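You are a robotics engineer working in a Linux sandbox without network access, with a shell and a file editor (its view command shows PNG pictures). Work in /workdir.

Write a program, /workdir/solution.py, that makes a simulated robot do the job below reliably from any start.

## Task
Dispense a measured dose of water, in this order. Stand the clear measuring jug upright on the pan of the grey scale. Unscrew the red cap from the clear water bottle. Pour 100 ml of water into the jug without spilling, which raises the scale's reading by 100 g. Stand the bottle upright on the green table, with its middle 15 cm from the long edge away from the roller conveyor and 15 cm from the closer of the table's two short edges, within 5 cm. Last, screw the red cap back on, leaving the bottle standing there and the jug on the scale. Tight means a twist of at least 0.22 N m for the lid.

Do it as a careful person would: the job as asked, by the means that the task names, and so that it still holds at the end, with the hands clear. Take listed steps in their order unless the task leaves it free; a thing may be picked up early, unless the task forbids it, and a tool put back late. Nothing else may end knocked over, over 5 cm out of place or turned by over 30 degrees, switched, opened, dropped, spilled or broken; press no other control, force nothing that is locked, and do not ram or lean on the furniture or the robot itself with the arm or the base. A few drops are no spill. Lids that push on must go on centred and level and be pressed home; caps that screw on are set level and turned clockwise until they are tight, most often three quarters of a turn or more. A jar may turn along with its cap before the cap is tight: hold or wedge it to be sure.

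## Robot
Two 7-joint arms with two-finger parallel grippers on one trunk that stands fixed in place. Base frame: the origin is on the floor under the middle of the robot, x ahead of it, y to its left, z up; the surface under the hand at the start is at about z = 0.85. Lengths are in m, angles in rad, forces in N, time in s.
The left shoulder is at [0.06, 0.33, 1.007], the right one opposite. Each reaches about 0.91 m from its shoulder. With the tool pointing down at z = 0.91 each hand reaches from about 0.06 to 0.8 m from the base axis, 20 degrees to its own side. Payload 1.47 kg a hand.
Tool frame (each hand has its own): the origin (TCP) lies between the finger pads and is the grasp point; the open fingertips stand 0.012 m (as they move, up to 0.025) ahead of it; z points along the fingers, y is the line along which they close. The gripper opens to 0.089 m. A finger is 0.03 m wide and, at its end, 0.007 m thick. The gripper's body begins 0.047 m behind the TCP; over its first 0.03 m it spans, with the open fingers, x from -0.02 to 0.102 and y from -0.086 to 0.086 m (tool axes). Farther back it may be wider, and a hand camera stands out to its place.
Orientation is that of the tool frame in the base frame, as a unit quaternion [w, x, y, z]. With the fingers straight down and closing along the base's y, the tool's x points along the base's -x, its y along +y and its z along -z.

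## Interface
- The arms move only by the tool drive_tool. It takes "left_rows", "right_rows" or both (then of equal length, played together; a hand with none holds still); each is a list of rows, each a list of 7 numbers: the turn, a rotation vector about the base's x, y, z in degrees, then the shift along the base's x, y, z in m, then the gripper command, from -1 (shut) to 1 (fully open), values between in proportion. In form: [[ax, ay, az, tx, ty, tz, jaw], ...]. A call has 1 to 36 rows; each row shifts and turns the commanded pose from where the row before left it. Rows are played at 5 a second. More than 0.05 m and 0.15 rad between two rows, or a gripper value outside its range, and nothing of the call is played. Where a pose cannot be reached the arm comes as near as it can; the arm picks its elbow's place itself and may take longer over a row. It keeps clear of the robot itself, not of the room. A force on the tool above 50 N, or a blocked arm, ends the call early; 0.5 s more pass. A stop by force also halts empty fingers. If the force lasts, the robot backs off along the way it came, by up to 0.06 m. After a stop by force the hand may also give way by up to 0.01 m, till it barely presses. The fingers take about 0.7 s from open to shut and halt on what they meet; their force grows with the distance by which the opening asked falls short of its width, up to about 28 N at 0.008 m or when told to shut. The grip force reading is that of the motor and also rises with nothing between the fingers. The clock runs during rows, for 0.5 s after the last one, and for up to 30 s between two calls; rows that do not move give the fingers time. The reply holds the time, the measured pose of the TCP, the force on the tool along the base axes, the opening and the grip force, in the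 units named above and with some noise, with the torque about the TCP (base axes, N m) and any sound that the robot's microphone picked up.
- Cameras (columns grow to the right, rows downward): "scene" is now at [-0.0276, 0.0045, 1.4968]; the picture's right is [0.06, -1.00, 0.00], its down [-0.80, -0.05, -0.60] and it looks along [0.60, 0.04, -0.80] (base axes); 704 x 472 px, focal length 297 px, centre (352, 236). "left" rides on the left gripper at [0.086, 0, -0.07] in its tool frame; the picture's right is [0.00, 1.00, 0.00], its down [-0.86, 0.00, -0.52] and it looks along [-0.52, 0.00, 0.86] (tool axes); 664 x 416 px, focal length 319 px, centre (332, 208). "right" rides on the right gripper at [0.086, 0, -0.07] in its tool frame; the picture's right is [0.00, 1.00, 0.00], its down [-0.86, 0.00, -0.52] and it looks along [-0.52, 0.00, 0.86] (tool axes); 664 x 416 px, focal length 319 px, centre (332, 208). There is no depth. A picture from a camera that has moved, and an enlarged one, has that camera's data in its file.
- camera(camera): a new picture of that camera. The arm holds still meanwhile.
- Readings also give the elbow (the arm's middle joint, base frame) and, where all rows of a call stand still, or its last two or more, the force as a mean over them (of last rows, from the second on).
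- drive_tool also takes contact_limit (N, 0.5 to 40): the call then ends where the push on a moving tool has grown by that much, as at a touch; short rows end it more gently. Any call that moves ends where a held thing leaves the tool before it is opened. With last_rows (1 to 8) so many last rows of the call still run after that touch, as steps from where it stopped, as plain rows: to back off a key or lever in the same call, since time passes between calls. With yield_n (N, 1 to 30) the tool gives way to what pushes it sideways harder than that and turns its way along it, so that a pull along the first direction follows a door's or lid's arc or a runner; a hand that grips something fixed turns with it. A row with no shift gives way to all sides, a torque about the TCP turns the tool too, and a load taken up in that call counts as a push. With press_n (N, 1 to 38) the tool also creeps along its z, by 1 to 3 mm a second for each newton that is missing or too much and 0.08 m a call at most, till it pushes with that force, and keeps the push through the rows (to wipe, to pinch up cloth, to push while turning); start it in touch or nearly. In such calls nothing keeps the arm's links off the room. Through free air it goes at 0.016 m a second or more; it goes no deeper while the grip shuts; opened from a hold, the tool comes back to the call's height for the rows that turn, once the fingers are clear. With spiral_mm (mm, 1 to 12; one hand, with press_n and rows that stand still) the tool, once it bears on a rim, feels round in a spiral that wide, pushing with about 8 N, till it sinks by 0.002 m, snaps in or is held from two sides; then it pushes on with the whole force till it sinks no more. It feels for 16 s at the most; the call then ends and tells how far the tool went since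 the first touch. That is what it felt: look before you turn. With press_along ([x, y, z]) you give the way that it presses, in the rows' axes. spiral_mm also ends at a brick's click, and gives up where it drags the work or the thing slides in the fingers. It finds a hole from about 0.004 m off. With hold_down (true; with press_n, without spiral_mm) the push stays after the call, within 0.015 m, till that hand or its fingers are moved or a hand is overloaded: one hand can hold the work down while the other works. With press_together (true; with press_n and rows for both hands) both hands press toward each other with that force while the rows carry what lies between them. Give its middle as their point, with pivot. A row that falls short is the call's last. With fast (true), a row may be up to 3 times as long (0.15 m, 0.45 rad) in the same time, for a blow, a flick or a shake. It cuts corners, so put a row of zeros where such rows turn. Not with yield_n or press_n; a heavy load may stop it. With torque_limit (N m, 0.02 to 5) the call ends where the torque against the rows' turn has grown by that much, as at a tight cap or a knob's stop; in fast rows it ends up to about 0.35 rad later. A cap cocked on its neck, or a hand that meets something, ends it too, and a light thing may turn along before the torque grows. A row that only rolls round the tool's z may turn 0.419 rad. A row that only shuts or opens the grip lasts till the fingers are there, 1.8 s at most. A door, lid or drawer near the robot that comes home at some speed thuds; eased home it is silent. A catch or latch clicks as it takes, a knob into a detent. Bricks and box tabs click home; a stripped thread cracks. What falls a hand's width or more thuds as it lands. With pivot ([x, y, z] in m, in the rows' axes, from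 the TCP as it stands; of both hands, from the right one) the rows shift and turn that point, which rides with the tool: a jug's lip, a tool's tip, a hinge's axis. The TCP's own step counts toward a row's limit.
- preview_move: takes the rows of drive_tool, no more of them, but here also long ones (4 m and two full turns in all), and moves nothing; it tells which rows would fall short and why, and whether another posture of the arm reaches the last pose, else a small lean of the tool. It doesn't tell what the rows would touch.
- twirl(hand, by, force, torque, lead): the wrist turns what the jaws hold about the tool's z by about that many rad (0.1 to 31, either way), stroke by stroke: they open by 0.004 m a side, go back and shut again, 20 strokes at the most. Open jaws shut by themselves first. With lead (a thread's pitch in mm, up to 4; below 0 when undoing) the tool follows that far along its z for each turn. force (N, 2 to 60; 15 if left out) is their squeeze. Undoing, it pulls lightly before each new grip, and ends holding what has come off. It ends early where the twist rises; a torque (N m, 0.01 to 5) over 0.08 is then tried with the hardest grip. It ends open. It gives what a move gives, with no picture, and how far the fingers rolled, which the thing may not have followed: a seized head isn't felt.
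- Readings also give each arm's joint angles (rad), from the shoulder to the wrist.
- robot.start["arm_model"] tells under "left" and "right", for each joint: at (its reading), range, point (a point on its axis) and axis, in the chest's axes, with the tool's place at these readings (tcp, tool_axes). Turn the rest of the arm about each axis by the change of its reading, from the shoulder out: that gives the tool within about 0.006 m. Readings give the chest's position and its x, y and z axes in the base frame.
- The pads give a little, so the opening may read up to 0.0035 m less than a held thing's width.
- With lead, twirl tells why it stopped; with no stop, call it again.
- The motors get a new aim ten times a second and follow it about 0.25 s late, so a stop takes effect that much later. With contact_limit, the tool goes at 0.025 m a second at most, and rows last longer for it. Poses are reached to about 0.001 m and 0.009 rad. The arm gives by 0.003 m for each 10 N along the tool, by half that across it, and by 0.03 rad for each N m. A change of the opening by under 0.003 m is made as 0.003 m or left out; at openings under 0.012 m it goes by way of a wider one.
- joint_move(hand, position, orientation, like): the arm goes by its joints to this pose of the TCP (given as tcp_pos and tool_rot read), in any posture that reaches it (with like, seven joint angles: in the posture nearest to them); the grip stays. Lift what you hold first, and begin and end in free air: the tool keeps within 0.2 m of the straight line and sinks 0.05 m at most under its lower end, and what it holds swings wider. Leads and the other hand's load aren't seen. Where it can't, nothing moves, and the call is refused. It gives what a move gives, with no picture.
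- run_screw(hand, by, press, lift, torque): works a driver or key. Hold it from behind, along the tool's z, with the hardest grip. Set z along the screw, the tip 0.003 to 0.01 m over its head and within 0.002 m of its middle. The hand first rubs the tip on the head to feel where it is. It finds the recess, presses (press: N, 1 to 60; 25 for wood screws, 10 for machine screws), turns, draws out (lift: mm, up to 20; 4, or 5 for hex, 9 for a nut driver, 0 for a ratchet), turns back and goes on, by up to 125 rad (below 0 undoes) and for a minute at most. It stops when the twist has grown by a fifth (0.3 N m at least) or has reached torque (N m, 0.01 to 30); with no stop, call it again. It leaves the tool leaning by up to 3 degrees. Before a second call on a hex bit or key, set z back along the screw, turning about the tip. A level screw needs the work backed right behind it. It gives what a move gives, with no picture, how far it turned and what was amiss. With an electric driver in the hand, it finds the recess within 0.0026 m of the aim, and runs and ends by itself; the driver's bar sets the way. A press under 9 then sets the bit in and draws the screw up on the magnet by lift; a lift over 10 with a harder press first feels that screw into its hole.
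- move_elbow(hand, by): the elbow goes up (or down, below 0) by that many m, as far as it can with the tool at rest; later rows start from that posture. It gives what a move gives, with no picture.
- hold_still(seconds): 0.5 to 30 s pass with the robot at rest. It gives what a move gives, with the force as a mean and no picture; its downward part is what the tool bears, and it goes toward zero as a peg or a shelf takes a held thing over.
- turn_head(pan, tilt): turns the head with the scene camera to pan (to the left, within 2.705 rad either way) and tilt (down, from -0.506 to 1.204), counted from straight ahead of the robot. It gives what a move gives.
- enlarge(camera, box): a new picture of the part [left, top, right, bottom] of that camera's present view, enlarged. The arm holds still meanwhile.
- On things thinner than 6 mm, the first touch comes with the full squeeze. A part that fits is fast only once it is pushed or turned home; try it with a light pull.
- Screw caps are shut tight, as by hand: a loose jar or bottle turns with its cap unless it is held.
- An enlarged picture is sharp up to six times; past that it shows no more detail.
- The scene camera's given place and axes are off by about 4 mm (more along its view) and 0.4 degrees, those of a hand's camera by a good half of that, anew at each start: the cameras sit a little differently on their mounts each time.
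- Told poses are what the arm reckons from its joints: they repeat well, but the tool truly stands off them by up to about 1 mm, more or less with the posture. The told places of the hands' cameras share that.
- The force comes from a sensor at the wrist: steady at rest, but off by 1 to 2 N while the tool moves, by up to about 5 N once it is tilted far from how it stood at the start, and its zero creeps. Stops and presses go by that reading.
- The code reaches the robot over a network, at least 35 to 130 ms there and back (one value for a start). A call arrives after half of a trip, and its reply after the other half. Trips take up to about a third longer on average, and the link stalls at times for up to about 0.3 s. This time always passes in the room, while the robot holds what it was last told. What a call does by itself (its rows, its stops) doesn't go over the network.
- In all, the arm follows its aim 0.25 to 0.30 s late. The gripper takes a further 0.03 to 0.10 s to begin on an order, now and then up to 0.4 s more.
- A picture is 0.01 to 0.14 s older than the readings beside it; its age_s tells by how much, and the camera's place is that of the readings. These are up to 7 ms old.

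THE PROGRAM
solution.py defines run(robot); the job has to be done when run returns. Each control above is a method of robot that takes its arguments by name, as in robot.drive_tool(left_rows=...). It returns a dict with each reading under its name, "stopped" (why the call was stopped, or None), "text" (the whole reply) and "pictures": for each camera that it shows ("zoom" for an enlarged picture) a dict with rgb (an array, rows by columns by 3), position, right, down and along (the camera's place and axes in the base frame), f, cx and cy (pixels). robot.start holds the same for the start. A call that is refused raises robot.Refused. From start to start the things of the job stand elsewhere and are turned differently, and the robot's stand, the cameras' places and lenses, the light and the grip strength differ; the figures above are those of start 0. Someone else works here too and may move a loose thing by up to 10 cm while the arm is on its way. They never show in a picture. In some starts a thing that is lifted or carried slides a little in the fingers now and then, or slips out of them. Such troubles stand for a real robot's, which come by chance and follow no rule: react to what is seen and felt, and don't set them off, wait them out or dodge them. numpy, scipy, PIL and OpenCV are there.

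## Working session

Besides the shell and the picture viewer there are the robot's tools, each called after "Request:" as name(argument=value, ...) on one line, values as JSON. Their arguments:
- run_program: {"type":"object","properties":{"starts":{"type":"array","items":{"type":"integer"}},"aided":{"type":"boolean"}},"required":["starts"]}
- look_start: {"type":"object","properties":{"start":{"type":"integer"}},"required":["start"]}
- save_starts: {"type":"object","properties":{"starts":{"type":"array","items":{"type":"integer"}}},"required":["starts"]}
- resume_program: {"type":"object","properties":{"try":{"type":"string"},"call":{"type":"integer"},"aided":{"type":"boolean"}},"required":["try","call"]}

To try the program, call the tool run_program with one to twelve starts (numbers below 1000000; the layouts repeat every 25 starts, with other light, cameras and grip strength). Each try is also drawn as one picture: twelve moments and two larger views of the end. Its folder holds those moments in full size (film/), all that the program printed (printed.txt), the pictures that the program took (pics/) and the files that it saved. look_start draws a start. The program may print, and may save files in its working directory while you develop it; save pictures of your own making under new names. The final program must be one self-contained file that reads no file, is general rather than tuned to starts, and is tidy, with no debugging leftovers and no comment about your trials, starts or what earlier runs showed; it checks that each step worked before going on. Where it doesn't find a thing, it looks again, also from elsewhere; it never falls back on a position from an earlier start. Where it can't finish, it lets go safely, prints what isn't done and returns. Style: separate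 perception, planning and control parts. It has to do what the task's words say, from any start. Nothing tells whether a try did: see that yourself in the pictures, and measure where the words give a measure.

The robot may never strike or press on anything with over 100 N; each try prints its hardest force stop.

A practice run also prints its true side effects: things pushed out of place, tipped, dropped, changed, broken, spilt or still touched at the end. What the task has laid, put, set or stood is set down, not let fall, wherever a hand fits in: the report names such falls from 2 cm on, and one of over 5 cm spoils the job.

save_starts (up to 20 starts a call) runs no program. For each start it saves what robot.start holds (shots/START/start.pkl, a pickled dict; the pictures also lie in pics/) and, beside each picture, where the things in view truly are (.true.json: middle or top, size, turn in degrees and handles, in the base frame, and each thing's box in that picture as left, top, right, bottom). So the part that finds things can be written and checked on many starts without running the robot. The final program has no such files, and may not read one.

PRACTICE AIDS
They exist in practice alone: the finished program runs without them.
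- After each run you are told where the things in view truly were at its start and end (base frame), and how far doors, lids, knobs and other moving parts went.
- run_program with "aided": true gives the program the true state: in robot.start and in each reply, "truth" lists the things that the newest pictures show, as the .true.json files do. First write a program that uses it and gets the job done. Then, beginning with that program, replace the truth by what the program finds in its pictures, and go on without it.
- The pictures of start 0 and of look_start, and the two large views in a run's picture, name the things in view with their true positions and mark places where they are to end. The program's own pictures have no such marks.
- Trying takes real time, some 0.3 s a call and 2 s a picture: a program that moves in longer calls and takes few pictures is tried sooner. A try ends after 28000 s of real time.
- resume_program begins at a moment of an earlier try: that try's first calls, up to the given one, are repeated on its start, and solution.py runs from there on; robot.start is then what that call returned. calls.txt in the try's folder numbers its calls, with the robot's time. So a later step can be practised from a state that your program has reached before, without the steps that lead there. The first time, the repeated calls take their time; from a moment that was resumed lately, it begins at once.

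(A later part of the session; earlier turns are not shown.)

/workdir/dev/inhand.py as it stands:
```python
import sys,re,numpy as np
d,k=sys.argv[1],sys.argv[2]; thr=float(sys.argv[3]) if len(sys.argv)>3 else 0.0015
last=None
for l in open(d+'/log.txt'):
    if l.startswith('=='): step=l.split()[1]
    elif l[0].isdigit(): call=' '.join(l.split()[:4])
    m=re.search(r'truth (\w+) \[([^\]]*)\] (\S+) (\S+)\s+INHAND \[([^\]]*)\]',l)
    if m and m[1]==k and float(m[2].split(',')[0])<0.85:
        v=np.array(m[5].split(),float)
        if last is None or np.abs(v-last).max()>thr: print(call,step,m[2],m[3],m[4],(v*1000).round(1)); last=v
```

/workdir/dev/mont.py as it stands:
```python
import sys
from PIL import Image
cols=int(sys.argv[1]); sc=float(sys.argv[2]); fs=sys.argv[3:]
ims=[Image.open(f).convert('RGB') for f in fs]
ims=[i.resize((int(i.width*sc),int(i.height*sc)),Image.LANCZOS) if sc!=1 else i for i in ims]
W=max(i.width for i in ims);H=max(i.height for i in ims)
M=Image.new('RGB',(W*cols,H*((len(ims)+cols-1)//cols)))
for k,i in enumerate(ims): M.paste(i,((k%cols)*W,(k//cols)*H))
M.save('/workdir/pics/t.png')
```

Request:
run_program(starts=[3,13,15,17], aided=true)

```text
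start 3: the program ran to its end; ended at 417 s after 298 calls; force stops 0; side effects: none; picture: runs/019_start3/film.png
truly, at the start (base frame, m): measuring jug middle [0.497, 0.176, 0.898], turned 137.0 degrees; kitchen scale pan top [0.65, 0.002, 0.868], turned 180.0 degrees; deionised water bottle middle [0.441, -0.013, 0.971], turned -136.0 degrees; deburring table top [0.45, 0.13, 0.85], turned 180.0 degrees; lid middle [0.441, -0.013, 1.085], turned -136.0 degrees
truly, at the end (base frame, m): measuring jug middle [0.651, -0.003, 0.94], turned -164.0 degrees; kitchen scale pan top [0.65, 0.002, 0.868], turned 180.0 degrees; deionised water bottle middle [0.444, -0.201, 0.971], turned -152.0 degrees; deburring table top [0.45, 0.13, 0.85], turned 180.0 degrees; lid middle [0.444, -0.201, 1.086], turned 119.0 degrees
truly, parts that move: kitchen scale tare button slides from 0 (shut) to 2 (open) mm: -0 at the start, -0 to -0 on the way, -0 at the end; abrasive disc turns from 0 (shut) to 360 (open) degrees: 0 at the start, 0 to 0 on the way, 0 at the end; deburrer switch turns from 0 (shut) to 60 (open) degrees: 0 at the start, 0 to 0 on the way, 0 at the end
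Trying again: the jug has been moved.
Poured 100 g.
All steps are done.

start 13: the program ran to its end; ended at 338 s after 347 calls; force stops 0; side effects: none; picture: runs/019_start13/film.png
truly, at the start (base frame, m): measuring jug middle [0.455, 0.203, 0.922], turned -176.0 degrees; kitchen scale pan top [0.65, 0.052, 0.868], turned 180.0 degrees; deionised water bottle middle [0.395, -0.02, 0.971], turned -77.0 degrees; deburring table top [0.45, 0.18, 0.85], turned 180.0 degrees; lid middle [0.395, -0.02, 1.085], turned -77.0 degrees
truly, at the end (base frame, m): measuring jug middle [0.647, 0.045, 0.94], turned -173.0 degrees; kitchen scale pan top [0.65, 0.052, 0.868], turned 180.0 degrees; deionised water bottle middle [0.435, -0.159, 0.971], turned -98.0 degrees; deburring table top [0.45, 0.18, 0.85], turned 180.0 degrees; lid middle [0.435, -0.159, 1.086], turned 174.0 degrees
truly, parts that move: kitchen scale tare button slides from 0 (shut) to 2 (open) mm: -0 at the start, -0 to -0 on the way, -0 at the end; abrasive disc turns from 0 (shut) to 360 (open) degrees: 0 at the start, 0 to 0 on the way, 0 at the end; deburrer switch turns from 0 (shut) to 60 (open) degrees: 0 at the start, 0 to 0 on the way, 0 at the end
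Poured 100 g.
All steps are done.

start 15: the program ran to its end; ended at 568 s after 455 calls; force stops 0; side effects: none; picture: runs/019_start15/film.png
truly, at the start (base frame, m): measuring jug middle [0.492, 0.174, 0.922], turned 13.0 degrees; kitchen scale pan top [0.6, -0.048, 0.868], turned 180.0 degrees; deionised water bottle middle [0.344, -0.045, 0.971], turned 95.0 degrees; deburring table top [0.4, 0.08, 0.85], turned 180.0 degrees; lid middle [0.344, -0.045, 1.085], turned 95.0 degrees; silver tube sample middle [0.441, 0.348, 0.87], turned -83.0 degrees; kitchen scale tare button middle [0.545, 0.056, 0.869], slid to -0.0 (shut 0.0, open 0.002)
truly, at the end (base frame, m): measuring jug middle [0.617, -0.047, 0.94], turned 7.0 degrees; kitchen scale pan top [0.6, -0.048, 0.868], turned 180.0 degrees; deionised water bottle middle [0.39, -0.254, 0.971], turned 86.0 degrees; deburring table top [0.4, 0.08, 0.85], turned 180.0 degrees; lid middle [0.39, -0.254, 1.086], turned -18.0 degrees; silver tube sample middle [0.441, 0.348, 0.87], turned -83.0 degrees; silver tube sample middle [0.48, 0.443, 0.87], turned -92.0 degrees
truly, parts that move: kitchen scale tare button slides from 0 (shut) to 2 (open) mm: -0 at the start, -0 to -0 on the way, -0 at the end; abrasive disc turns from 0 (shut) to 360 (open) degrees: 0 at the start, 0 to 0 on the way, 0 at the end; deburrer switch turns from 0 (shut) to 60 (open) degrees: 0 at the start, 0 to 0 on the way, 0 at the end
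Poured 100 g.
Trying again: the cap doesn't go over the neck.
Trying again: the cap doesn't go over the neck.
Trying again: the cap doesn't go over the neck.
All steps are done.

start 17: the program ran to its end; ended at 329 s after 288 calls; force stops 0; side effects: none; picture: runs/019_start17/film.png
truly, at the start (base frame, m): measuring jug middle [0.35, 0.09, 0.922], turned -158.0 degrees; kitchen scale pan top [0.6, 0.052, 0.868], turned 180.0 degrees; deionised water bottle middle [0.391, -0.079, 0.971], turned -58.0 degrees; deburring table top [0.4, 0.18, 0.85], turned 180.0 degrees; lid middle [0.391, -0.079, 1.085], turned -58.0 degrees; kitchen scale tare button middle [0.545, 0.156, 0.869], slid to -0.0 (shut 0.0, open 0.002); kitchen scale middle [0.6, 0.07, 0.859], turned 180.0 degrees
truly, at the end (base frame, m): measuring jug middle [0.592, 0.065, 0.94], turned -180.0 degrees; kitchen scale pan top [0.6, 0.052, 0.868], turned 180.0 degrees; deionised water bottle middle [0.388, -0.143, 0.971], turned -66.0 degrees; deburring table top [0.4, 0.18, 0.85], turned 180.0 degrees; lid middle [0.388, -0.143, 1.086], turned -163.0 degrees; silver tube sample middle [0.441, 0.448, 0.87], turned -83.0 degrees
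truly, parts that move: kitchen scale tare button slides from 0 (shut) to 2 (open) mm: -0 at the start, -0 to -0 on the way, -0 at the end; abrasive disc turns from 0 (shut) to 360 (open) degrees: 0 at the start, 0 to 0 on the way, 0 at the end; deburrer switch turns from 0 (shut) to 60 (open) degrees: 0 at the start, 0 to 0 on the way, 0 at the end
Poured 100 g.
All steps are done.
```

```bash
cd /workdir; cat > dev/capl.sh <<'E'
#!/bin/bash
# closing summary of a run
sed -n '/^== close_bottle/,$p' $1/log.txt | awk '/truth cap/{last=$0} /find_held_cap|cap_rise|exception|set_cap_on_neck ->|twirl|right_rows.*contact_limit=3/{print; if(last!="")print last; last=""} /== sight_held_cap$/{f=3} /find_bottle/{if(f>1){print;f--}} /truth bottle/{b=$0} /== sight_held_cap ->/{print b}' | sed 's/ q\[[^]]*\]//; s/{.stopped.: //' | cut -c1-${2:-170}
E
chmod +x dev/capl.sh; dev/capl.sh runs/019_start15; echo; dev/capl.sh runs/019_start13
```

```text
    find_bottle -> [ 0.3885 -0.2548  0.85  ]
    find_bottle -> [ 0.3896 -0.2555  0.85  ]
    find_held_cap -> P([0.0008 0.     0.0291] z[-0.01  0.   -1.  ] yaw 0 tilt 180)
      truth cap [0.388, -0.254, 1.146] -114.0 1  INHAND [-0.0005 -0.0003  0.0184]
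      truth bottle [0.388, -0.255, 0.971] 85.0 0  INHAND [-0.0034  0.0002  0.0003]
276 t=275.5 drive_tool right_rows=16 contact_limit=3.0 | [0.3882, -0.2543, 1.1221] F[-0.3, 0.0, 0.2] T[0.03, -0.06, 0.01] w0.034 "stopped in row 8 (right hand): the force
      truth cap [0.387, -0.254, 1.115] -114.0 1  INHAND [-0.0008  0.0002  0.0178]
== exception in set_cap_on_neck Setback("the cap doesn't go over the neck")
      truth cap [0.387, -0.254, 1.104] -114.0 1  INHAND [-0.0011  0.0004  0.0181]
== exception in close_bottle Setback("the cap doesn't go over the neck")
    find_bottle -> [ 0.3898 -0.2543  0.85  ]
    find_bottle -> [ 0.3906 -0.2552  0.85  ]
    find_held_cap -> P([0.0006 0.     0.0169] z[-0.02  0.   -1.  ] yaw 0 tilt 179)
      truth cap [0.39, -0.253, 1.158] -110.0 1  INHAND [-0.0008 -0.0001  0.0057]
      truth bottle [0.389, -0.254, 0.971] 86.0 0  INHAND [-0.0053  0.0009 -0.0013]
328 t=354.8 drive_tool right_rows=16 contact_limit=3.0 | [0.389, -0.2544, 1.111] F[0.1, 0.3, 0.5] T[-0.05, 0.04, 0.0] w0.0336 "stopped in row 8 (right hand): the force on
      truth cap [0.388, -0.253, 1.114] -110.0 2  INHAND [-0.0009 -0.0004  0.0063]
== exception in set_cap_on_neck Setback("the cap doesn't go over the neck")
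      truth cap [0.388, -0.254, 1.105] -110.0 2  INHAND [-0.0009  0.0002  0.006 ]
== exception in close_bottle Setback("the cap doesn't go over the neck")
    find_bottle -> [ 0.3916 -0.2533  0.85  ]
    find_bottle -> [ 0.3927 -0.2541  0.85  ]
    find_held_cap -> P([0.0009 0.     0.0139] z[-0.02  0.   -1.  ] yaw 0 tilt 179)
      truth cap [0.393, -0.251, 1.161] -109.0 2  INHAND [-0.0005 -0.0006  0.0027]
      truth bottle [0.391, -0.254, 0.972] 86.0 0  INHAND [-0.007   0.0004  0.0003]
380 t=434.9 drive_tool right_rows=16 contact_limit=3.0 | [0.3909, -0.2525, 1.1075] F[0.0, 0.0, 0.8] T[-0.04, 0.01, -0.01] w0.0336 "stopped in row 8 (right hand): the forc
      truth cap [0.39, -0.252, 1.115] -109.0 2  INHAND [-0.0011 -0.0002  0.003 ]
== exception in set_cap_on_neck Setback("the cap doesn't go over the neck")
      truth cap [0.39, -0.252, 1.105] -109.0 2  INHAND [-0.001   0.      0.0025]
== exception in close_bottle Setback("the cap doesn't go over the neck")
    find_bottle -> [ 0.3911 -0.2535  0.85  ]
    find_bottle -> [ 0.3921 -0.2543  0.85  ]
    find_held_cap -> P([0.0011 0.     0.0095] z[-0.01  0.   -1.  ] yaw 0 tilt 179)
      truth cap [0.39, -0.253, 1.165] -109.0 2  INHAND [-0.001  -0.0002 -0.0014]
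      truth bottle [0.39, -0.254, 0.972] 86.0 0  INHAND [-0.0064  0.0001 -0.0015]
432 t=515.4 drive_tool right_rows=16 contact_limit=3.0 | [0.3911, -0.2539, 1.0872] F[0.2, -0.6, 0.3] T[-0.17, -0.12, -0.01] w0.0336 "stopped in row 16 (right hand): the f
      truth cap [0.39, -0.253, 1.115] -110.0 3  INHAND [-0.0003 -0.0003 -0.002 ]
== set_cap_on_neck -> 0.0036538508046083107
      truth cap [0.391, -0.254, 1.089] -109.0 0 
440 t=549.4 twirl hand=right by=12.0 force=30.0 lead=3.0 torque=0.36 | [0.3903, -0.2533, 1.1053] F[-0.1, 0.1, 0.3] T[-0.01, -0.02, 0.0] w0.0512 'the twist at the wrist ro
      truth cap [0.391, -0.254, 1.089] -109.0 0 
    cap_rise -> 0.00026582026902579714
      truth cap [0.39, -0.253, 1.086] -17.0 0 
    cap_rise -> -0.0014724821448002506

    find_bottle -> [ 0.437  -0.1565  0.85  ]
    find_bottle -> [ 0.4346 -0.1612  0.85  ]
    find_held_cap -> None
      truth cap [0.437, -0.157, 1.162] 83.0 2  INHAND [-0.0008  0.0004  0.0023]

324 t=286.4 drive_tool right_rows=16 contact_limit=3.0 | [0.437, -0.157, 1.1039] F[0.0, 0.0, 0.1] T[-0.01, 0.0, -0.01] w0.0336
      truth cap [0.436, -0.157, 1.132] 83.0 3  INHAND [-0.0011  0.0002  0.002 ]
== set_cap_on_neck -> -9.898010402933921e-05
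      truth cap [0.436, -0.157, 1.089] 82.0 0 
332 t=320.7 twirl hand=right by=12.0 force=30.0 lead=3.0 torque=0.36 | [0.4363, -0.1565, 1.1002] F[0.0, -0.1, 0.1] T[0.01, 0.01, -0.01] w0.0512 'the twist at the wrist ro
    cap_rise -> -0.0007255728318082982
      truth cap [0.436, -0.156, 1.086] 174.0 1 
    cap_rise -> -0.00325177124449396
```

```bash
cd /workdir; dev/capl.sh runs/019_start3 | grep -v twirl; dev/capl.sh runs/019_start17| grep -v twirl; for s in 3 13 15 17; do echo "# $s"; python dev/inhand.py runs/019_start$s cap 0.002;python dev/inhand.py runs/019_start$s bottle 0.003; done; grep -n -A12 "== sight_held_cap$" runs/019_start13/log.txt | grep enlarge;  ls runs/019_start13/pics/*zoom.png | tail -8 | tr '\n' ' '
```

```text
    find_bottle -> [ 0.4432 -0.2004  0.85  ]
    find_bottle -> [ 0.4477 -0.2031  0.85  ]
    find_held_cap -> P([-0.0018  0.      0.0253] z[ 0.02  0.   -1.  ] yaw 0 tilt 179)
      truth cap [0.443, -0.2, 1.149] 27.0 0  INHAND [-0.0001 -0.0001  0.0151]

275 t=363.8 drive_tool right_rows=16 contact_limit=3.0 | [0.4441, -0.2004, 1.1039] F[-0.9, -0.5, 0.3] T[0.02, 0.09, 0.02] w0.034 "stopped in row 16 (right hand): the forc
      truth cap [0.444, -0.2, 1.114] 27.0 1  INHAND [-0.0005 -0.0002  0.0154]
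== set_cap_on_neck -> 0.004525111057804038
      truth cap [0.444, -0.201, 1.089] 27.0 0  INHAND [-0.0002  0.0006  0.0149]
    cap_rise -> -0.00019346699817524569
      truth cap [0.444, -0.201, 1.086] 119.0 0 
    cap_rise -> 0.00039848763788736104
    find_bottle -> [ 0.3868 -0.1411  0.85  ]
    find_bottle -> [ 0.3882 -0.1324  0.85  ]
    find_held_cap -> P([0.0006 0.     0.0297] z[ 0.05  0.   -1.  ] yaw 0 tilt 177)
      truth cap [0.388, -0.141, 1.145] 105.0 1  INHAND [ 0.0015 -0.0002  0.0188]

265 t=275.9 drive_tool right_rows=16 contact_limit=3.0 | [0.385, -0.1402, 1.1075] F[-0.2, -0.3, -0.1] T[-0.02, 0.13, -0.03] w0.0344 "stopped in row 16 (right hand): the f
      truth cap [0.388, -0.14, 1.115] 105.0 2  INHAND [ 0.0017 -0.0009  0.0187]
== set_cap_on_neck -> 0.0038490162412009032
      truth cap [0.388, -0.141, 1.089] 105.0 1 
      truth cap [0.388, -0.141, 1.089] 105.0 0 
    cap_rise -> -0.0003552888671593833
      truth cap [0.387, -0.141, 1.086] -163.0 0 
    cap_rise -> 0.0006251738814522437
# 3
111 t=233.0 drive_tool right_rows=4 sight_neck 0.44, -0.014, 1.094 -120.0 1 [-0.2 -0.8 18.8]
114 t=241.0 drive_tool right_rows=20 sight_neck 0.44, -0.014, 1.198 93.0 0 [-0.8  0.1 14.8]
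104 t=193.8 drive_tool right_rows=12 sight_neck 0.441, -0.013, 0.972 -136.0 0 [-6.9 -0.7  0.1]
138 t=270.5 drive_tool left_rows=1 pour_a_run 0.632, -0.134, 1.049 176.0 83 [-3.7 -0.4 -0.7]
# 13
73 t=152.4 drive_tool right_rows=7 sight_neck 0.395, -0.022, 1.133 -67.0 0 [ 0.5  0.  19.2]
75 t=158.1 drive_tool right_rows=20 sight_neck 0.395, -0.023, 1.198 146.0 0 [-0.7 -0.5 14.4]
76 t=159.8 joint_move hand=right watch_scale 0.506, 0.05, 1.252 140.0 34 [-0.9 -0.2 10.6]
307 t=263.2 joint_move hand=right sight_neck 0.437, -0.158, 1.208 12.0 2 [-0.5  0.2  6.2]
315 t=276.7 drive_tool right_rows=15 sight_held_cap 0.437, -0.157, 1.162 83.0 2 [-0.8  0.4  2.3]
58 t=100.1 drive_tool left_rows=4 grip_bottle 0.395, -0.021, 0.972 -78.0 0 [-7.7 -2.5 -0.6]
88 t=180.1 drive_tool left_rows=26 pour_a_run 0.632, -0.092, 1.039 -38.0 74 [-3.7 -1.4 -0.3]
301 t=249.3 drive_tool left_rows=28 steady_grams 0.621, -0.132, 0.998 -82.0 2 [-6.1 -2.8 -4.4]
306 t=260.2 drive_tool left_rows=4 grip_bottle 0.436, -0.158, 0.972 -95.0 1 [-5.2 -3.4 -1.3]
# 15
74 t=152.7 drive_tool right_rows=7 sight_neck 0.345, -0.045, 1.134 118.0 1 [-1.1  0.5 17.7]
299 t=317.0 drive_tool right_rows=2 sight_neck 0.391, -0.253, 1.15 -168.0 1 [-1.1 -0.1 14.1]
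319 t=346.7 drive_tool right_rows=16 sight_held_cap 0.39, -0.253, 1.158 -110.0 1 [-0.8 -0.1  5.7]
354 t=404.0 drive_tool right_rows=24 sight_neck 0.391, -0.254, 1.161 12.0 1 [-0.6  0.   2.7]
382 t=437.7 joint_move hand=right withdraw 0.28, -0.46, 1.272 -168.0 2 [-0.4  0.3 -1.4]
58 t=100.2 drive_tool left_rows=4 grip_bottle 0.344, -0.045, 0.972 96.0 0 [-7.   0.1 -1.4]
90 t=181.6 drive_tool left_rows=4 pour_a_run 0.553, -0.182, 1.046 137.0 79 [-3.8 -1.  -1.6]
364 t=414.7 drive_tool left_rows=4 grip_bottle 0.391, -0.254, 0.972 86.0 0 [-7.   0.4  0.3]
# 17
74 t=154.7 drive_tool right_rows=7 sight_neck 0.391, -0.081, 1.134 -46.0 1 [ 0.2 -0.1 19.3]
58 t=100.7 drive_tool left_rows=4 grip_bottle 0.391, -0.08, 0.972 -58.0 0 [-6.6 -0.1 -0.3]
648-317 t=None enlarge camera=right box=[192, 108, 468, 384]
650-318 t=None enlarge camera=scene box=[404, 150, 470, 217]
runs/019_start13/pics/340_zoom.png runs/019_start13/pics/344_zoom.png runs/019_start13/pics/345_zoom.png runs/019_start13/pics/365_zoom.png runs/019_start13/pics/366_zoom.png runs/019_start13/pics/374_zoom.png runs/019_start13/pics/375_zoom.png runs/019_start13/pics/377_zoom.png 
```

```bash
cd /workdir; python dev/mont.py 4 0.7 runs/019_start13/pics/{365,366,374,375}_zoom.png; grep -n "^27[4-8] " runs/019_start15/log.txt | cut -c1-420
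```

```text
573:274 t=272.2 drive_tool right_rows=1 | [0.3879, -0.2543, 1.1328] q[0.4, -0.5, -0.2, 2.0, -0.1, 1.6, 0.9] F[-0.1, 0.0, -0.2] T[0.0, -0.01, 0.0] w0.034
575:275 t=273.3 hold_still seconds=0.5 L F[-0.2, 0.4, -0.1] T[-0.05, 0.01, -0.04] R F[0.0, 0.1, -0.3]
576:276 t=275.5 drive_tool right_rows=16 contact_limit=3.0 | [0.3882, -0.2543, 1.1221] q[0.4, -0.5, -0.2, 2.0, -0.1, 1.6, 0.9] F[-0.3, 0.0, 0.2] T[0.03, -0.06, 0.01] w0.034 {'stopped': "stopped in row 8 (right hand): the force on the tool changed by as much as was asked; the commanded pose now lies on the row's line, as far along as the tool got", 'stopped in row 8 (right hand)': "the force on the tool changed by as 
584:277 t=276.6 drive_tool right_rows=3 | [0.3879, -0.2545, 1.192] q[0.4, -0.4, -0.1, 1.8, -0.1, 1.8, 0.8] F[0.1, 0.0, -0.4] T[0.0, 0.01, 0.0] w0.034
587:278 t=277.9 joint_move hand=right | [0.2792, -0.4601, 1.2704] q[-0.0, -0.5, -0.3, 1.6, -0.1, 2.1, 1.3] F[-0.2, 0.1, -0.5] T[-0.02, -0.01, 0.0] w0.034
```

View /workdir/pics/t.png

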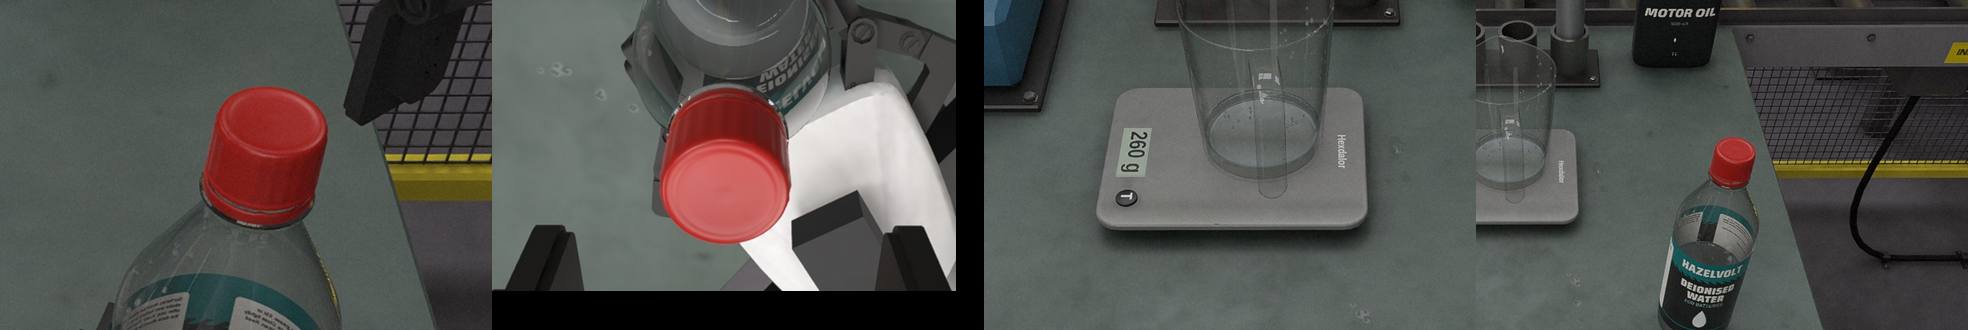

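```bash
cd /workdir; wc -l dev/parts/*.py; cat dev/parts/00_head.py dev/parts/32_steps.py
```

```text
  130 dev/parts/00_head.py
  345 dev/parts/10_perception.py
  132 dev/parts/11_red.py
   73 dev/parts/12_display.py
  541 dev/parts/20_planning.py
   53 dev/parts/21_doser.py
  200 dev/parts/30_rig.py
   82 dev/parts/31_lookout.py
  393 dev/parts/32_steps.py
 1949 total
"""Dispense 100 ml of water from a screw-cap bottle into a jug on a scale.

The left hand stands the jug on the scale, then holds the bottle from the side and
pours.  The right hand turns the cap from above, and its camera reads the scale.

The file has three parts: perception (pictures to poses and readings), planning
(poses to grasps and paths) and control (the robot and the steps of the job).
Lengths are in m and angles in rad, in the robot's base frame.
"""
import copy
import itertools
from dataclasses import dataclass

import cv2
import numpy as np
from scipy.optimize import least_squares
from scipy.spatial.transform import Rotation

# The job.
DOSE_G = 100.0
GOAL_INSET = 0.15               # of the bottle's middle from the two table edges
CAP_TORQUE = 0.36               # N m, with a margin over the 0.22 that counts as tight

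# Shapes of the things.  Heights count from each thing's own foot.
TABLE_Z, TABLE_THICKNESS = 0.85, 0.025
WORK_DEPTH, WORK_WIDTH = 0.55, 0.80     # of the part of the table that the job uses
# Boxes to keep out of, from the table's corner: its back, the machine, the loose tubes.
EQUIPMENT_ZONES = [((0.55, 0.0, 0.0), (1.0, 2.0, 0.25)), ((0.455, 0.52, 0.0), (1.0, 2.0, 0.16))]
CLUTTER_ZONE = ((0.0, 0.66, 0.0), (1.0, 2.0, 0.04))
SCALE_SIZE = (0.22, 0.17, 0.018)    # the scale's x points to the end with the display
PAN_CENTRE = (-0.018, 0.0, 0.018)
DISPLAY_CENTRE, DISPLAY_SIZE = (0.087, 0.005, 0.018), (0.024, 0.060)
BUTTON_CENTRE, BUTTON_RADIUS = (0.086, 0.056, 0.020), 0.009
JUG_HEIGHT, JUG_FOOT_RADIUS, JUG_RIM_RADIUS = 0.145, 0.0485, 0.0585
JUG_FLARE = (JUG_RIM_RADIUS - JUG_FOOT_RADIUS) / JUG_HEIGHT
HANDLE_REACH = 0.0965           # the jug's x points to its handle, away from the spout
BOTTLE_HEIGHT, BOTTLE_RADIUS, MOUTH_RADIUS = 0.243, 0.038, 0.0135
BOTTLE_MASS_G = 40.0
BOTTLE_PROFILE = np.array([(0.0, 0.038), (0.165, 0.038), (0.212, 0.018),
                           (0.222, 0.018), (0.223, 0.0135), (0.243, 0.0135)])
CAP_RADIUS, CAP_LENGTH = 0.0175, 0.022
CAP_SEAT = 0.224                # the height of the shut cap's lower edge on the bottle
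CAP_PROFILE = np.array([(0.0, 0.0176), (0.0207, 0.0169), (0.0216, 0.0165), (0.022, 0.0156)])
BAND_PROFILE = np.array([(0.2185, 0.0174), (0.2225, 0.0174)])      # it stays on the neck

UP = np.array([0.0, 0.0, 1.0])


class JobError(Exception):
    """A step cannot be finished."""


class Setback(Exception):
    """Something went otherwise than planned; the step has to look and try again."""


def unit(vector):
    return vector / np.linalg.norm(vector, axis=-1, keepdims=True)


def heading_vector(angle):
    return np.array([np.cos(angle), np.sin(angle), 0.0])


def heading_of(vector):
    return float(np.arctan2(vector[1], vector[0]))


def wrap(angle):
    return (angle + np.pi) % (2 * np.pi) - np.pi


def flat_distance(a, b):
    return float(np.hypot(a[0] - b[0], a[1] - b[1]))


def turn(axis, angle):
    """The rotation matrix about a unit axis."""
    x, y, z = axis
    cross = np.array([[0.0, -z, y], [z, 0.0, -x], [-y, x, 0.0]])
    return np.eye(3) + np.sin(angle) * cross + (1.0 - np.cos(angle)) * cross @ cross


def rotation_vector(matrix):
    return Rotation.from_matrix(matrix).as_rotvec()


@dataclass
class Pose:
    """A place p and a rotation R, whose columns are the frame's axes."""
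    p: np.ndarray
    R: np.ndarray

    def __matmul__(self, other):
        return Pose(self.p + self.R @ other.p, self.R @ other.R)

    def apply(self, points):
        return np.asarray(points) @ self.R.T + self.p

    def inverse(self):
        return Pose(-self.R.T @ self.p, self.R.T)

    def shifted(self, shift):
        return Pose(self.p + shift, self.R)

    def turned(self, axis, angle, about):
        rotation = turn(axis, angle)
        return Pose(about + rotation @ (self.p - about), rotation @ self.R)

    def towards(self, other, share):
        twist = Rotation.from_rotvec(share * rotation_vector(other.R @ self.R.T))
        return Pose(self.p + share * (other.p - self.p), twist.as_matrix() @ self.R)

    def gap(self, other):
        """The distance and the angle to another pose."""
        return (float(np.linalg.norm(other.p - self.p)),
                float(np.linalg.norm(rotation_vector(other.R @ self.R.T))))

    @property
    def tilt(self):
        return float(np.arccos(np.clip(self.R[2, 2], -1.0, 1.0)))

    @property
    def yaw(self):
        return heading_of(self.R[:, 0])


def standing(place, z, yaw=0.0):
    return Pose(np.array([place[0], place[1], z]), turn(UP, yaw))



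class Job:
    """The steps of the job.  After a setback, each can be begun again from its start."""

    ATTEMPTS = 5

    def __init__(self, robot):
        self.rig = Rig(robot)
        self.left, self.right = self.rig.hands["left"], self.rig.hands["right"]
        self.lookout = self.scene = None
        self.bottle_grip = BOTTLE_GRIP      # the left tool in the frame of the held bottle
        self.empty_hand_force = 0.0
        self.dry_reading = None             # of the scale with the empty jug
        self.pour_heading, self.tilt = 0.0, 0.0

    def attempt(self, step):
        for left_to_try in reversed(range(self.ATTEMPTS)):
            try:
                if left_to_try < self.ATTEMPTS - 1 and self.lookout:
                    self.clear_up()
                return step()
            except Setback as setback:
                if not left_to_try:
                    raise JobError(setback) from setback
                print(f"Trying again: {setback}.")

    def survey(self):
        self.left.park()
        self.right.park()
        self.lookout = Lookout(self.rig)
        self.scene = self.lookout.scene
        self.lookout.update("scale", "bottle", "jug")

    # ---- Letting go ------------------------------------------------------------------

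    def lower(self, hand, distance):
        """Bring what the hand holds straight down onto a surface about so far below it."""
        if not hand.move([hand.pose.shifted(-(distance + 0.015) * UP)], step=0.004, touch=3.0):
            raise Setback(f"the {hand.load} found nothing to stand on")

    def withdraw(self, hand):
        """Take a hand back from where it is, up and aside."""
        if hand_spheres([hand.pose], hand.width)[:, 2].min() < CRUISE_Z:
            distance = BOTTLE_STANDOFF if hand.width > 0.07 else PINCH_STANDOFF
            route = way_out(hand.arm, hand.joints, hand.pose, distance, hand.width,
                            self.scene.equipment())
            plain = exit_waypoints(hand.arm, hand.pose, distance, hand.width, 0.05)
            hand.move((route.waypoints if route else plain)[1:])
        hand.park()

    def free_hands(self):
        """Set down the jug or the bottle, and take both hands aside.  The cap stays held."""
        for hand in (self.right, self.left):
            hand.gripped = hand.load
            if hand.load == "bottle" and self.tilt > 0.0:
                self.tip_to(0.0)
            if hand.load in ("jug", "bottle"):
                hand.move([hand.pose.shifted(-0.06 * UP)], step=0.004, touch=3.0)
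            if hand.load != "cap":
                hand.open(max(PINCH_OPENING, hand.width + 0.02))
            self.withdraw(hand)
        self.tilt = 0.0

    def clear_up(self):
        self.free_hands()
        self.lookout.update("scale", "bottle", "jug")

    def give_up(self):
        """Leave everything standing on the table, with the hands clear."""
        self.free_hands()
        if self.right.load:
            place = free_place(self.scene) @ CAP_GRIP
            above = place.shifted(0.35 * UP)
            self.right.jump(above, self.right.arm.posture(above))
            self.right.move([place.shifted(0.04 * UP)], step=0.015)
            self.lower(self.right, 0.04)
            self.right.open(0.06)
            self.withdraw(self.right)

    # ---- The jug ---------------------------------------------------------------------

    def place_jug(self):
        for _ in range(4):
            if self.scene.jug_is_on_pan:
                return
            self.carry_jug(self.pinch_jug())
            self.lookout.update("scale", "jug")
        raise JobError("the jug doesn't stay on the middle of the pan")

    def pinch_jug(self):
        """Take the jug by its rim; gives the hand that has it."""
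        scene = self.scene
        arms = {side: hand.arm for side, hand in self.rig.hands.items() if not hand.load}
        grasp = plan_jug_grasp(arms, scene)
        if grasp is None:
            raise JobError("no hand can reach the jug's rim")
        hand = self.rig.hands[grasp.side]
        above, before, _ = grasp.approach.waypoints
        hand.jump(above, grasp.approach.first_joints)
        hand.open(PINCH_OPENING)
        self.lookout.confirm("bottle")
        hand.feel_to(before, step=0.01)
        self.rig.wait(0.5)
        seen = refind_jug([hand.camera.look()], scene.jug, 0.03)
        shift = seen.pose.apply(JUG_LOAD.middle) - scene.jug.apply(JUG_LOAD.middle)
        if seen.quality < 0.3 or np.linalg.norm(shift) > 0.025:
            raise Setback("the jug has been moved")
        scene.jug = scene.jug.shifted(shift)
        pinch = scene.jug @ grasp.grip
        hand.move([backed_off(pinch, PINCH_STANDOFF)])
        hand.feel_to(pinch)
        hand.grip("jug")
        views = [hand.camera.look(), self.rig.head.zoom(scene.jug.apply(JUG_LOAD.middle), 0.14)]
        seen = refit_pinched_jug(views, scene.jug, hand.pose.p)
        if seen.quality > 0.35:
            scene.jug = seen.pose
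        return hand

    def carry_jug(self, hand):
        scene = self.scene
        grip = scene.jug.inverse() @ hand.pose
        route = jug_delivery(hand.arm, hand.joints, scene, grip)
        if route is None:
            raise Setback("the jug can't be carried as it is held")
        hand.move(route.waypoints[1:], step=0.012, turn_step=0.08)
        jug = hand.pose @ grip.inverse()
        scene.jug = standing(jug.p, scene.level_at(jug.p), jug.yaw)
        self.lookout.confirm("scale")
        self.lower(hand, JUG_LIFT)
        hand.open(PINCH_OPENING)
        self.withdraw(hand)

    # ---- Holding the bottle ----------------------------------------------------------

    def see_neck(self, camera, foot, reach=0.02):
        view = camera.zoom(foot + CAP_SEAT * UP, reach + 0.025)
        found = find_bottle(view, square_around(foot, reach + 0.02), self.scene.capped)
        if found is None:
            raise Setback("the bottle's neck isn't under the hand")
        return found

    def sight_neck(self):
        """Find the bottle's axis exactly, from two opposite views whose errors cancel."""
        right, foot = self.right, self.scene.bottle.p
        if flat_distance(right.pose.p, foot) > 0.03:
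            above = over_neck(foot, -np.pi / 2, 0.11)
            right.jump(above, right.arm.posture(above))
        first = np.sign(right.pose.R[1, 0]) * np.pi / 2
        seen = []
        for headings in ([first], [0.0, -first]):
            right.move([over_neck(foot, heading, SIGHTING_HEIGHT) for heading in headings])
            self.rig.wait(0.5)
            seen.append(self.see_neck(right.camera, foot))
        if flat_distance(*seen) > 0.025:
            raise Setback("the bottle has been moved")
        right.camera.correct((seen[1] - seen[0]) / 2)
        self.scene.bottle = standing(np.mean(seen, axis=0), TABLE_Z, self.scene.bottle.yaw)

    def hold_bottle(self):
        """Take the standing bottle in the left hand, while the right one watches its neck."""
        scene, left, right = self.scene, self.left, self.right
        if left.load:
            return
        self.lookout.update("bottle")
        route = plan_bottle_grasp(left.arm, scene)
        if route is None:
            raise JobError("the left hand can't reach round the bottle")
        ready, above, before, grasp = route.waypoints
        left.jump(ready, route.first_joints)
        left.open()
        left.move([above])
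        self.lookout.confirm("bottle")
        left.feel_to(before, step=0.01)
        self.lookout.confirm("bottle")
        scene.bottle = grasp @ BOTTLE_GRIP.inverse()
        self.sight_neck()
        for distance in (0.06, 0.03, 0.0):
            left.feel_to(backed_off(scene.bottle @ BOTTLE_GRIP, distance))
            if flat_distance(self.see_neck(right.camera, scene.bottle.p), scene.bottle.p) > 0.004:
                raise Setback("the bottle has been moved")
        self.empty_hand_force = left.borne_force()
        self.grip_bottle()

    def grip_bottle(self):
        self.left.grip("bottle")
        self.sight_neck()
        self.bottle_grip = self.scene.bottle.inverse() @ self.left.pose

    def open_bottle(self):
        if not self.scene.capped:
            return
        self.hold_bottle()
        right, foot = self.right, self.scene.bottle.p
        right.open(0.06)
        right.settle_at(over_neck(foot, 0.0, 0.03))
        right.feel_to(over_neck(foot, 0.0, 0.0))
        if not any("come off" in right.twirl(by=-12.0, force=40.0, lead=-3.0) for _ in range(3)):
            raise Setback("the cap doesn't come off")
        right.grip("cap")
        self.scene.capped = False
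        right.move([right.pose.shifted(0.04 * UP)], step=0.006)
        right.move([right.pose.shifted(0.06 * UP)])
        right.unwind()

    # ---- Pouring ---------------------------------------------------------------------

    def read_scale(self):
        scale = self.scene.scale
        return read_display(self.right.camera.zoom(scale.apply(DISPLAY_CENTRE), 0.055), scale)

    def steady_grams(self):
        """The reading once it has come to rest; None if the display can't be read."""
        last = None
        for _ in range(6):
            self.rig.wait(1.0)
            grams = self.read_scale()
            if grams is not None and grams == last:
                break
            last = grams
        return last

    def watch_scale(self):
        """Bring the right hand's camera to where it reads the display; gives the reading."""
        camera = self.right.camera
        for pose, joints in reading_poses(self.right.arm, self.scene, camera.mounted.position):
            self.right.jump(pose, joints)
            self.scene.scale = self.lookout.see_scale(camera) or self.scene.scale
            grams = self.steady_grams()
            if grams is not None:
                return grams
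        raise Setback("the scale's display can't be read")

    def confirm_jug(self):
        jug = self.lookout.see_jug_near(self.right.camera, self.scene.jug, 0.025)
        if jug is None or flat_distance(jug.p, self.scene.pan) > 0.04:
            raise Setback("the jug isn't on the pan")
        return jug

    def pour(self):
        self.place_jug()
        self.hold_bottle()
        scene, left = self.scene, self.left
        grams = self.watch_scale()
        scene.jug = self.confirm_jug()
        if self.dry_reading is None:
            self.dry_reading = grams
        plan = plan_pour(left.arm, left.joints, scene, self.bottle_grip, scene.bottle)
        if plan is None:
            raise Setback("the left hand can't tip the bottle over the jug")
        self.pour_heading, route = plan
        left.move(route.waypoints[1:2], step=0.008)
        water = (left.borne_force() - self.empty_hand_force) / 0.00981 - BOTTLE_MASS_G
        left.move(route.waypoints[2:], step=0.015)
        if flat_distance(self.confirm_jug().p, scene.jug.p) > 0.01:
            raise Setback("the jug has been moved")
        doser = Doser(water, self.dry_reading + DOSE_G)
        for _ in range(12):
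            if doser.is_done(grams):
                self.tip_to(0.0)
                print(f"Poured {grams - self.dry_reading} g.")
                return
            self.pour_a_run(doser)
            grams = self.steady_grams() or self.watch_scale()
        raise Setback("the dose isn't reached")

    def tip_to(self, tilt):
        path = tilting_path(self.scene.jug, self.pour_heading, self.bottle_grip, self.tilt, tilt)
        try:
            self.left.move(path[1:], step=0.015,
                           turn_step=0.06 if min(tilt, self.tilt) < 1.0 else 0.025)
        except Setback:
            self.tilt = (self.left.pose @ self.bottle_grip.inverse()).tilt
            raise
        self.tilt = tilt

    def pour_a_run(self, doser):
        """Let water run while the display is watched, until the doser calls a pause."""
        if self.tilt < doser.tilt - 2 * doser.PAUSE:
            self.tip_to(doser.tilt - 2 * doser.PAUSE)
        self.tip_to(doser.tilt)
        doser.begin_run(self.rig.time)
        while (grams := self.read_scale()) is not None:
            doser.note(self.rig.time, grams)
            if doser.should_pause():
                break
            if doser.tip_further():
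                if doser.tilt > MAX_TILT:
                    raise JobError("no more water comes")
                self.tip_to(doser.tilt)
            elif doser.missing > 4.0 * max(doser.flow, 2.0):
                self.rig.wait(0.5)
        self.tip_to(doser.tilt - doser.PAUSE)
        doser.tilt -= np.radians(0.4)

    # ---- Closing the bottle ----------------------------------------------------------

    def stand_bottle(self):
        self.hold_bottle()
        scene, left = self.scene, self.left
        route = plan_bottle_return(left.arm, left.joints, scene, self.bottle_grip,
                                   left.pose @ self.bottle_grip.inverse())
        if route is None:
            raise JobError("the left hand can't take the bottle to its place")
        left.move(route.waypoints[1:], step=0.015)
        bottle = left.pose @ self.bottle_grip.inverse()
        scene.bottle = standing(bottle.p, TABLE_Z, bottle.yaw)
        self.lower(left, BOTTLE_LIFT)
        left.open()
        self.rig.wait(1.0)
        self.grip_bottle()
        if not scene.bottle_is_in_place:
            raise Setback("the bottle isn't in its place")

    def sight_held_cap(self, heading):
        """The right tool in the frame of its cap, seen by two cameras set right on the neck."""
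        right, foot = self.right, self.scene.bottle.p
        right.move([over_neck(foot, 0.0, SIGHTING_HEIGHT), over_neck(foot, heading, SIGHTING_HEIGHT)])
        self.rig.wait(0.5)
        views = []
        for camera in (right.camera, self.rig.head):
            view = camera.zoom(foot + (CAP_SEAT + 0.05) * UP, 0.06)
            seen = find_bottle(view, square_around(foot, 0.04), capped=False)
            if seen is not None:
                views.append(view.moved(Pose(foot - seen, np.eye(3))))
        cap = find_held_cap(views, right.pose, CAP_GRIP.inverse()) if len(views) == 2 else None
        return cap.inverse() if cap else CAP_GRIP

    def set_cap_on_neck(self, heading):
        """Leave the cap on the thread, with the open fingers round it."""
        right, foot = self.right, self.scene.bottle.p
        grip = self.sight_held_cap(heading)
        right.settle_at(over_neck(foot, heading, 0.03, grip))
        right.move([over_neck(foot, heading, 0.0, grip)], step=0.002, touch=3.0)
        rise = (right.pose @ grip.inverse()).p[2] - foot[2] - CAP_SEAT
        if rise > 0.013:
            raise Setback("the cap doesn't go over the neck")
        right.open(0.06)
        self.scene.capped = True
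        return rise

    def close_bottle(self):
        self.hold_bottle()
        right, foot = self.right, self.scene.bottle.p
        heading = heading_of(foot - self.rig.head.mounted.position)
        if not self.scene.capped and not right.load:
            raise JobError("the cap has been lost")
        rise = self.set_cap_on_neck(heading) if right.load else 0.0
        right.open(0.06)
        right.settle_at(over_neck(foot, heading, rise))
        if not any("rose to the torque" in right.twirl(by=12.0, force=30.0, lead=3.0,
                                                       torque=CAP_TORQUE) for _ in range(2)):
            raise Setback("the cap doesn't get tight")
        right.open(0.06)
        right.move([right.pose.shifted(0.05 * UP)])
        self.rig.wait(0.5)
        rise = cap_rise(self.rig.head.zoom(foot + CAP_SEAT * UP, 0.05), foot)
        cap_rise(right.camera.zoom(foot + CAP_SEAT * UP, 0.04), foot)

    def finish(self):
        self.withdraw(self.right)
        self.left.open()
        self.withdraw(self.left)
        self.lookout.update("scale", "bottle", "jug")
        self.place_jug()
        if not self.scene.bottle_is_in_place:
            self.stand_bottle()
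            raise Setback("the bottle had left its place")


def run(robot):
    job = Job(robot)
    steps = [("find the things", job.survey),
             ("stand the jug on the scale", job.place_jug),
             ("unscrew the cap", job.open_bottle),
             ("pour the water", job.pour),
             ("stand the bottle in its place", job.stand_bottle),
             ("screw the cap on", job.close_bottle),
             ("clear the hands", job.finish)]
    for done, (_, step) in enumerate(steps):
        try:
            job.attempt(step)
        except JobError as error:
            print(f"Stopped: {error}. Not done: {'; '.join(name for name, _ in steps[done:])}.")
            break
    else:
        print("All steps are done.")
        return
    try:
        if job.scene:
            job.give_up()
    except Setback as setback:
        print(f"The hands could not be cleared: {setback}.")
```

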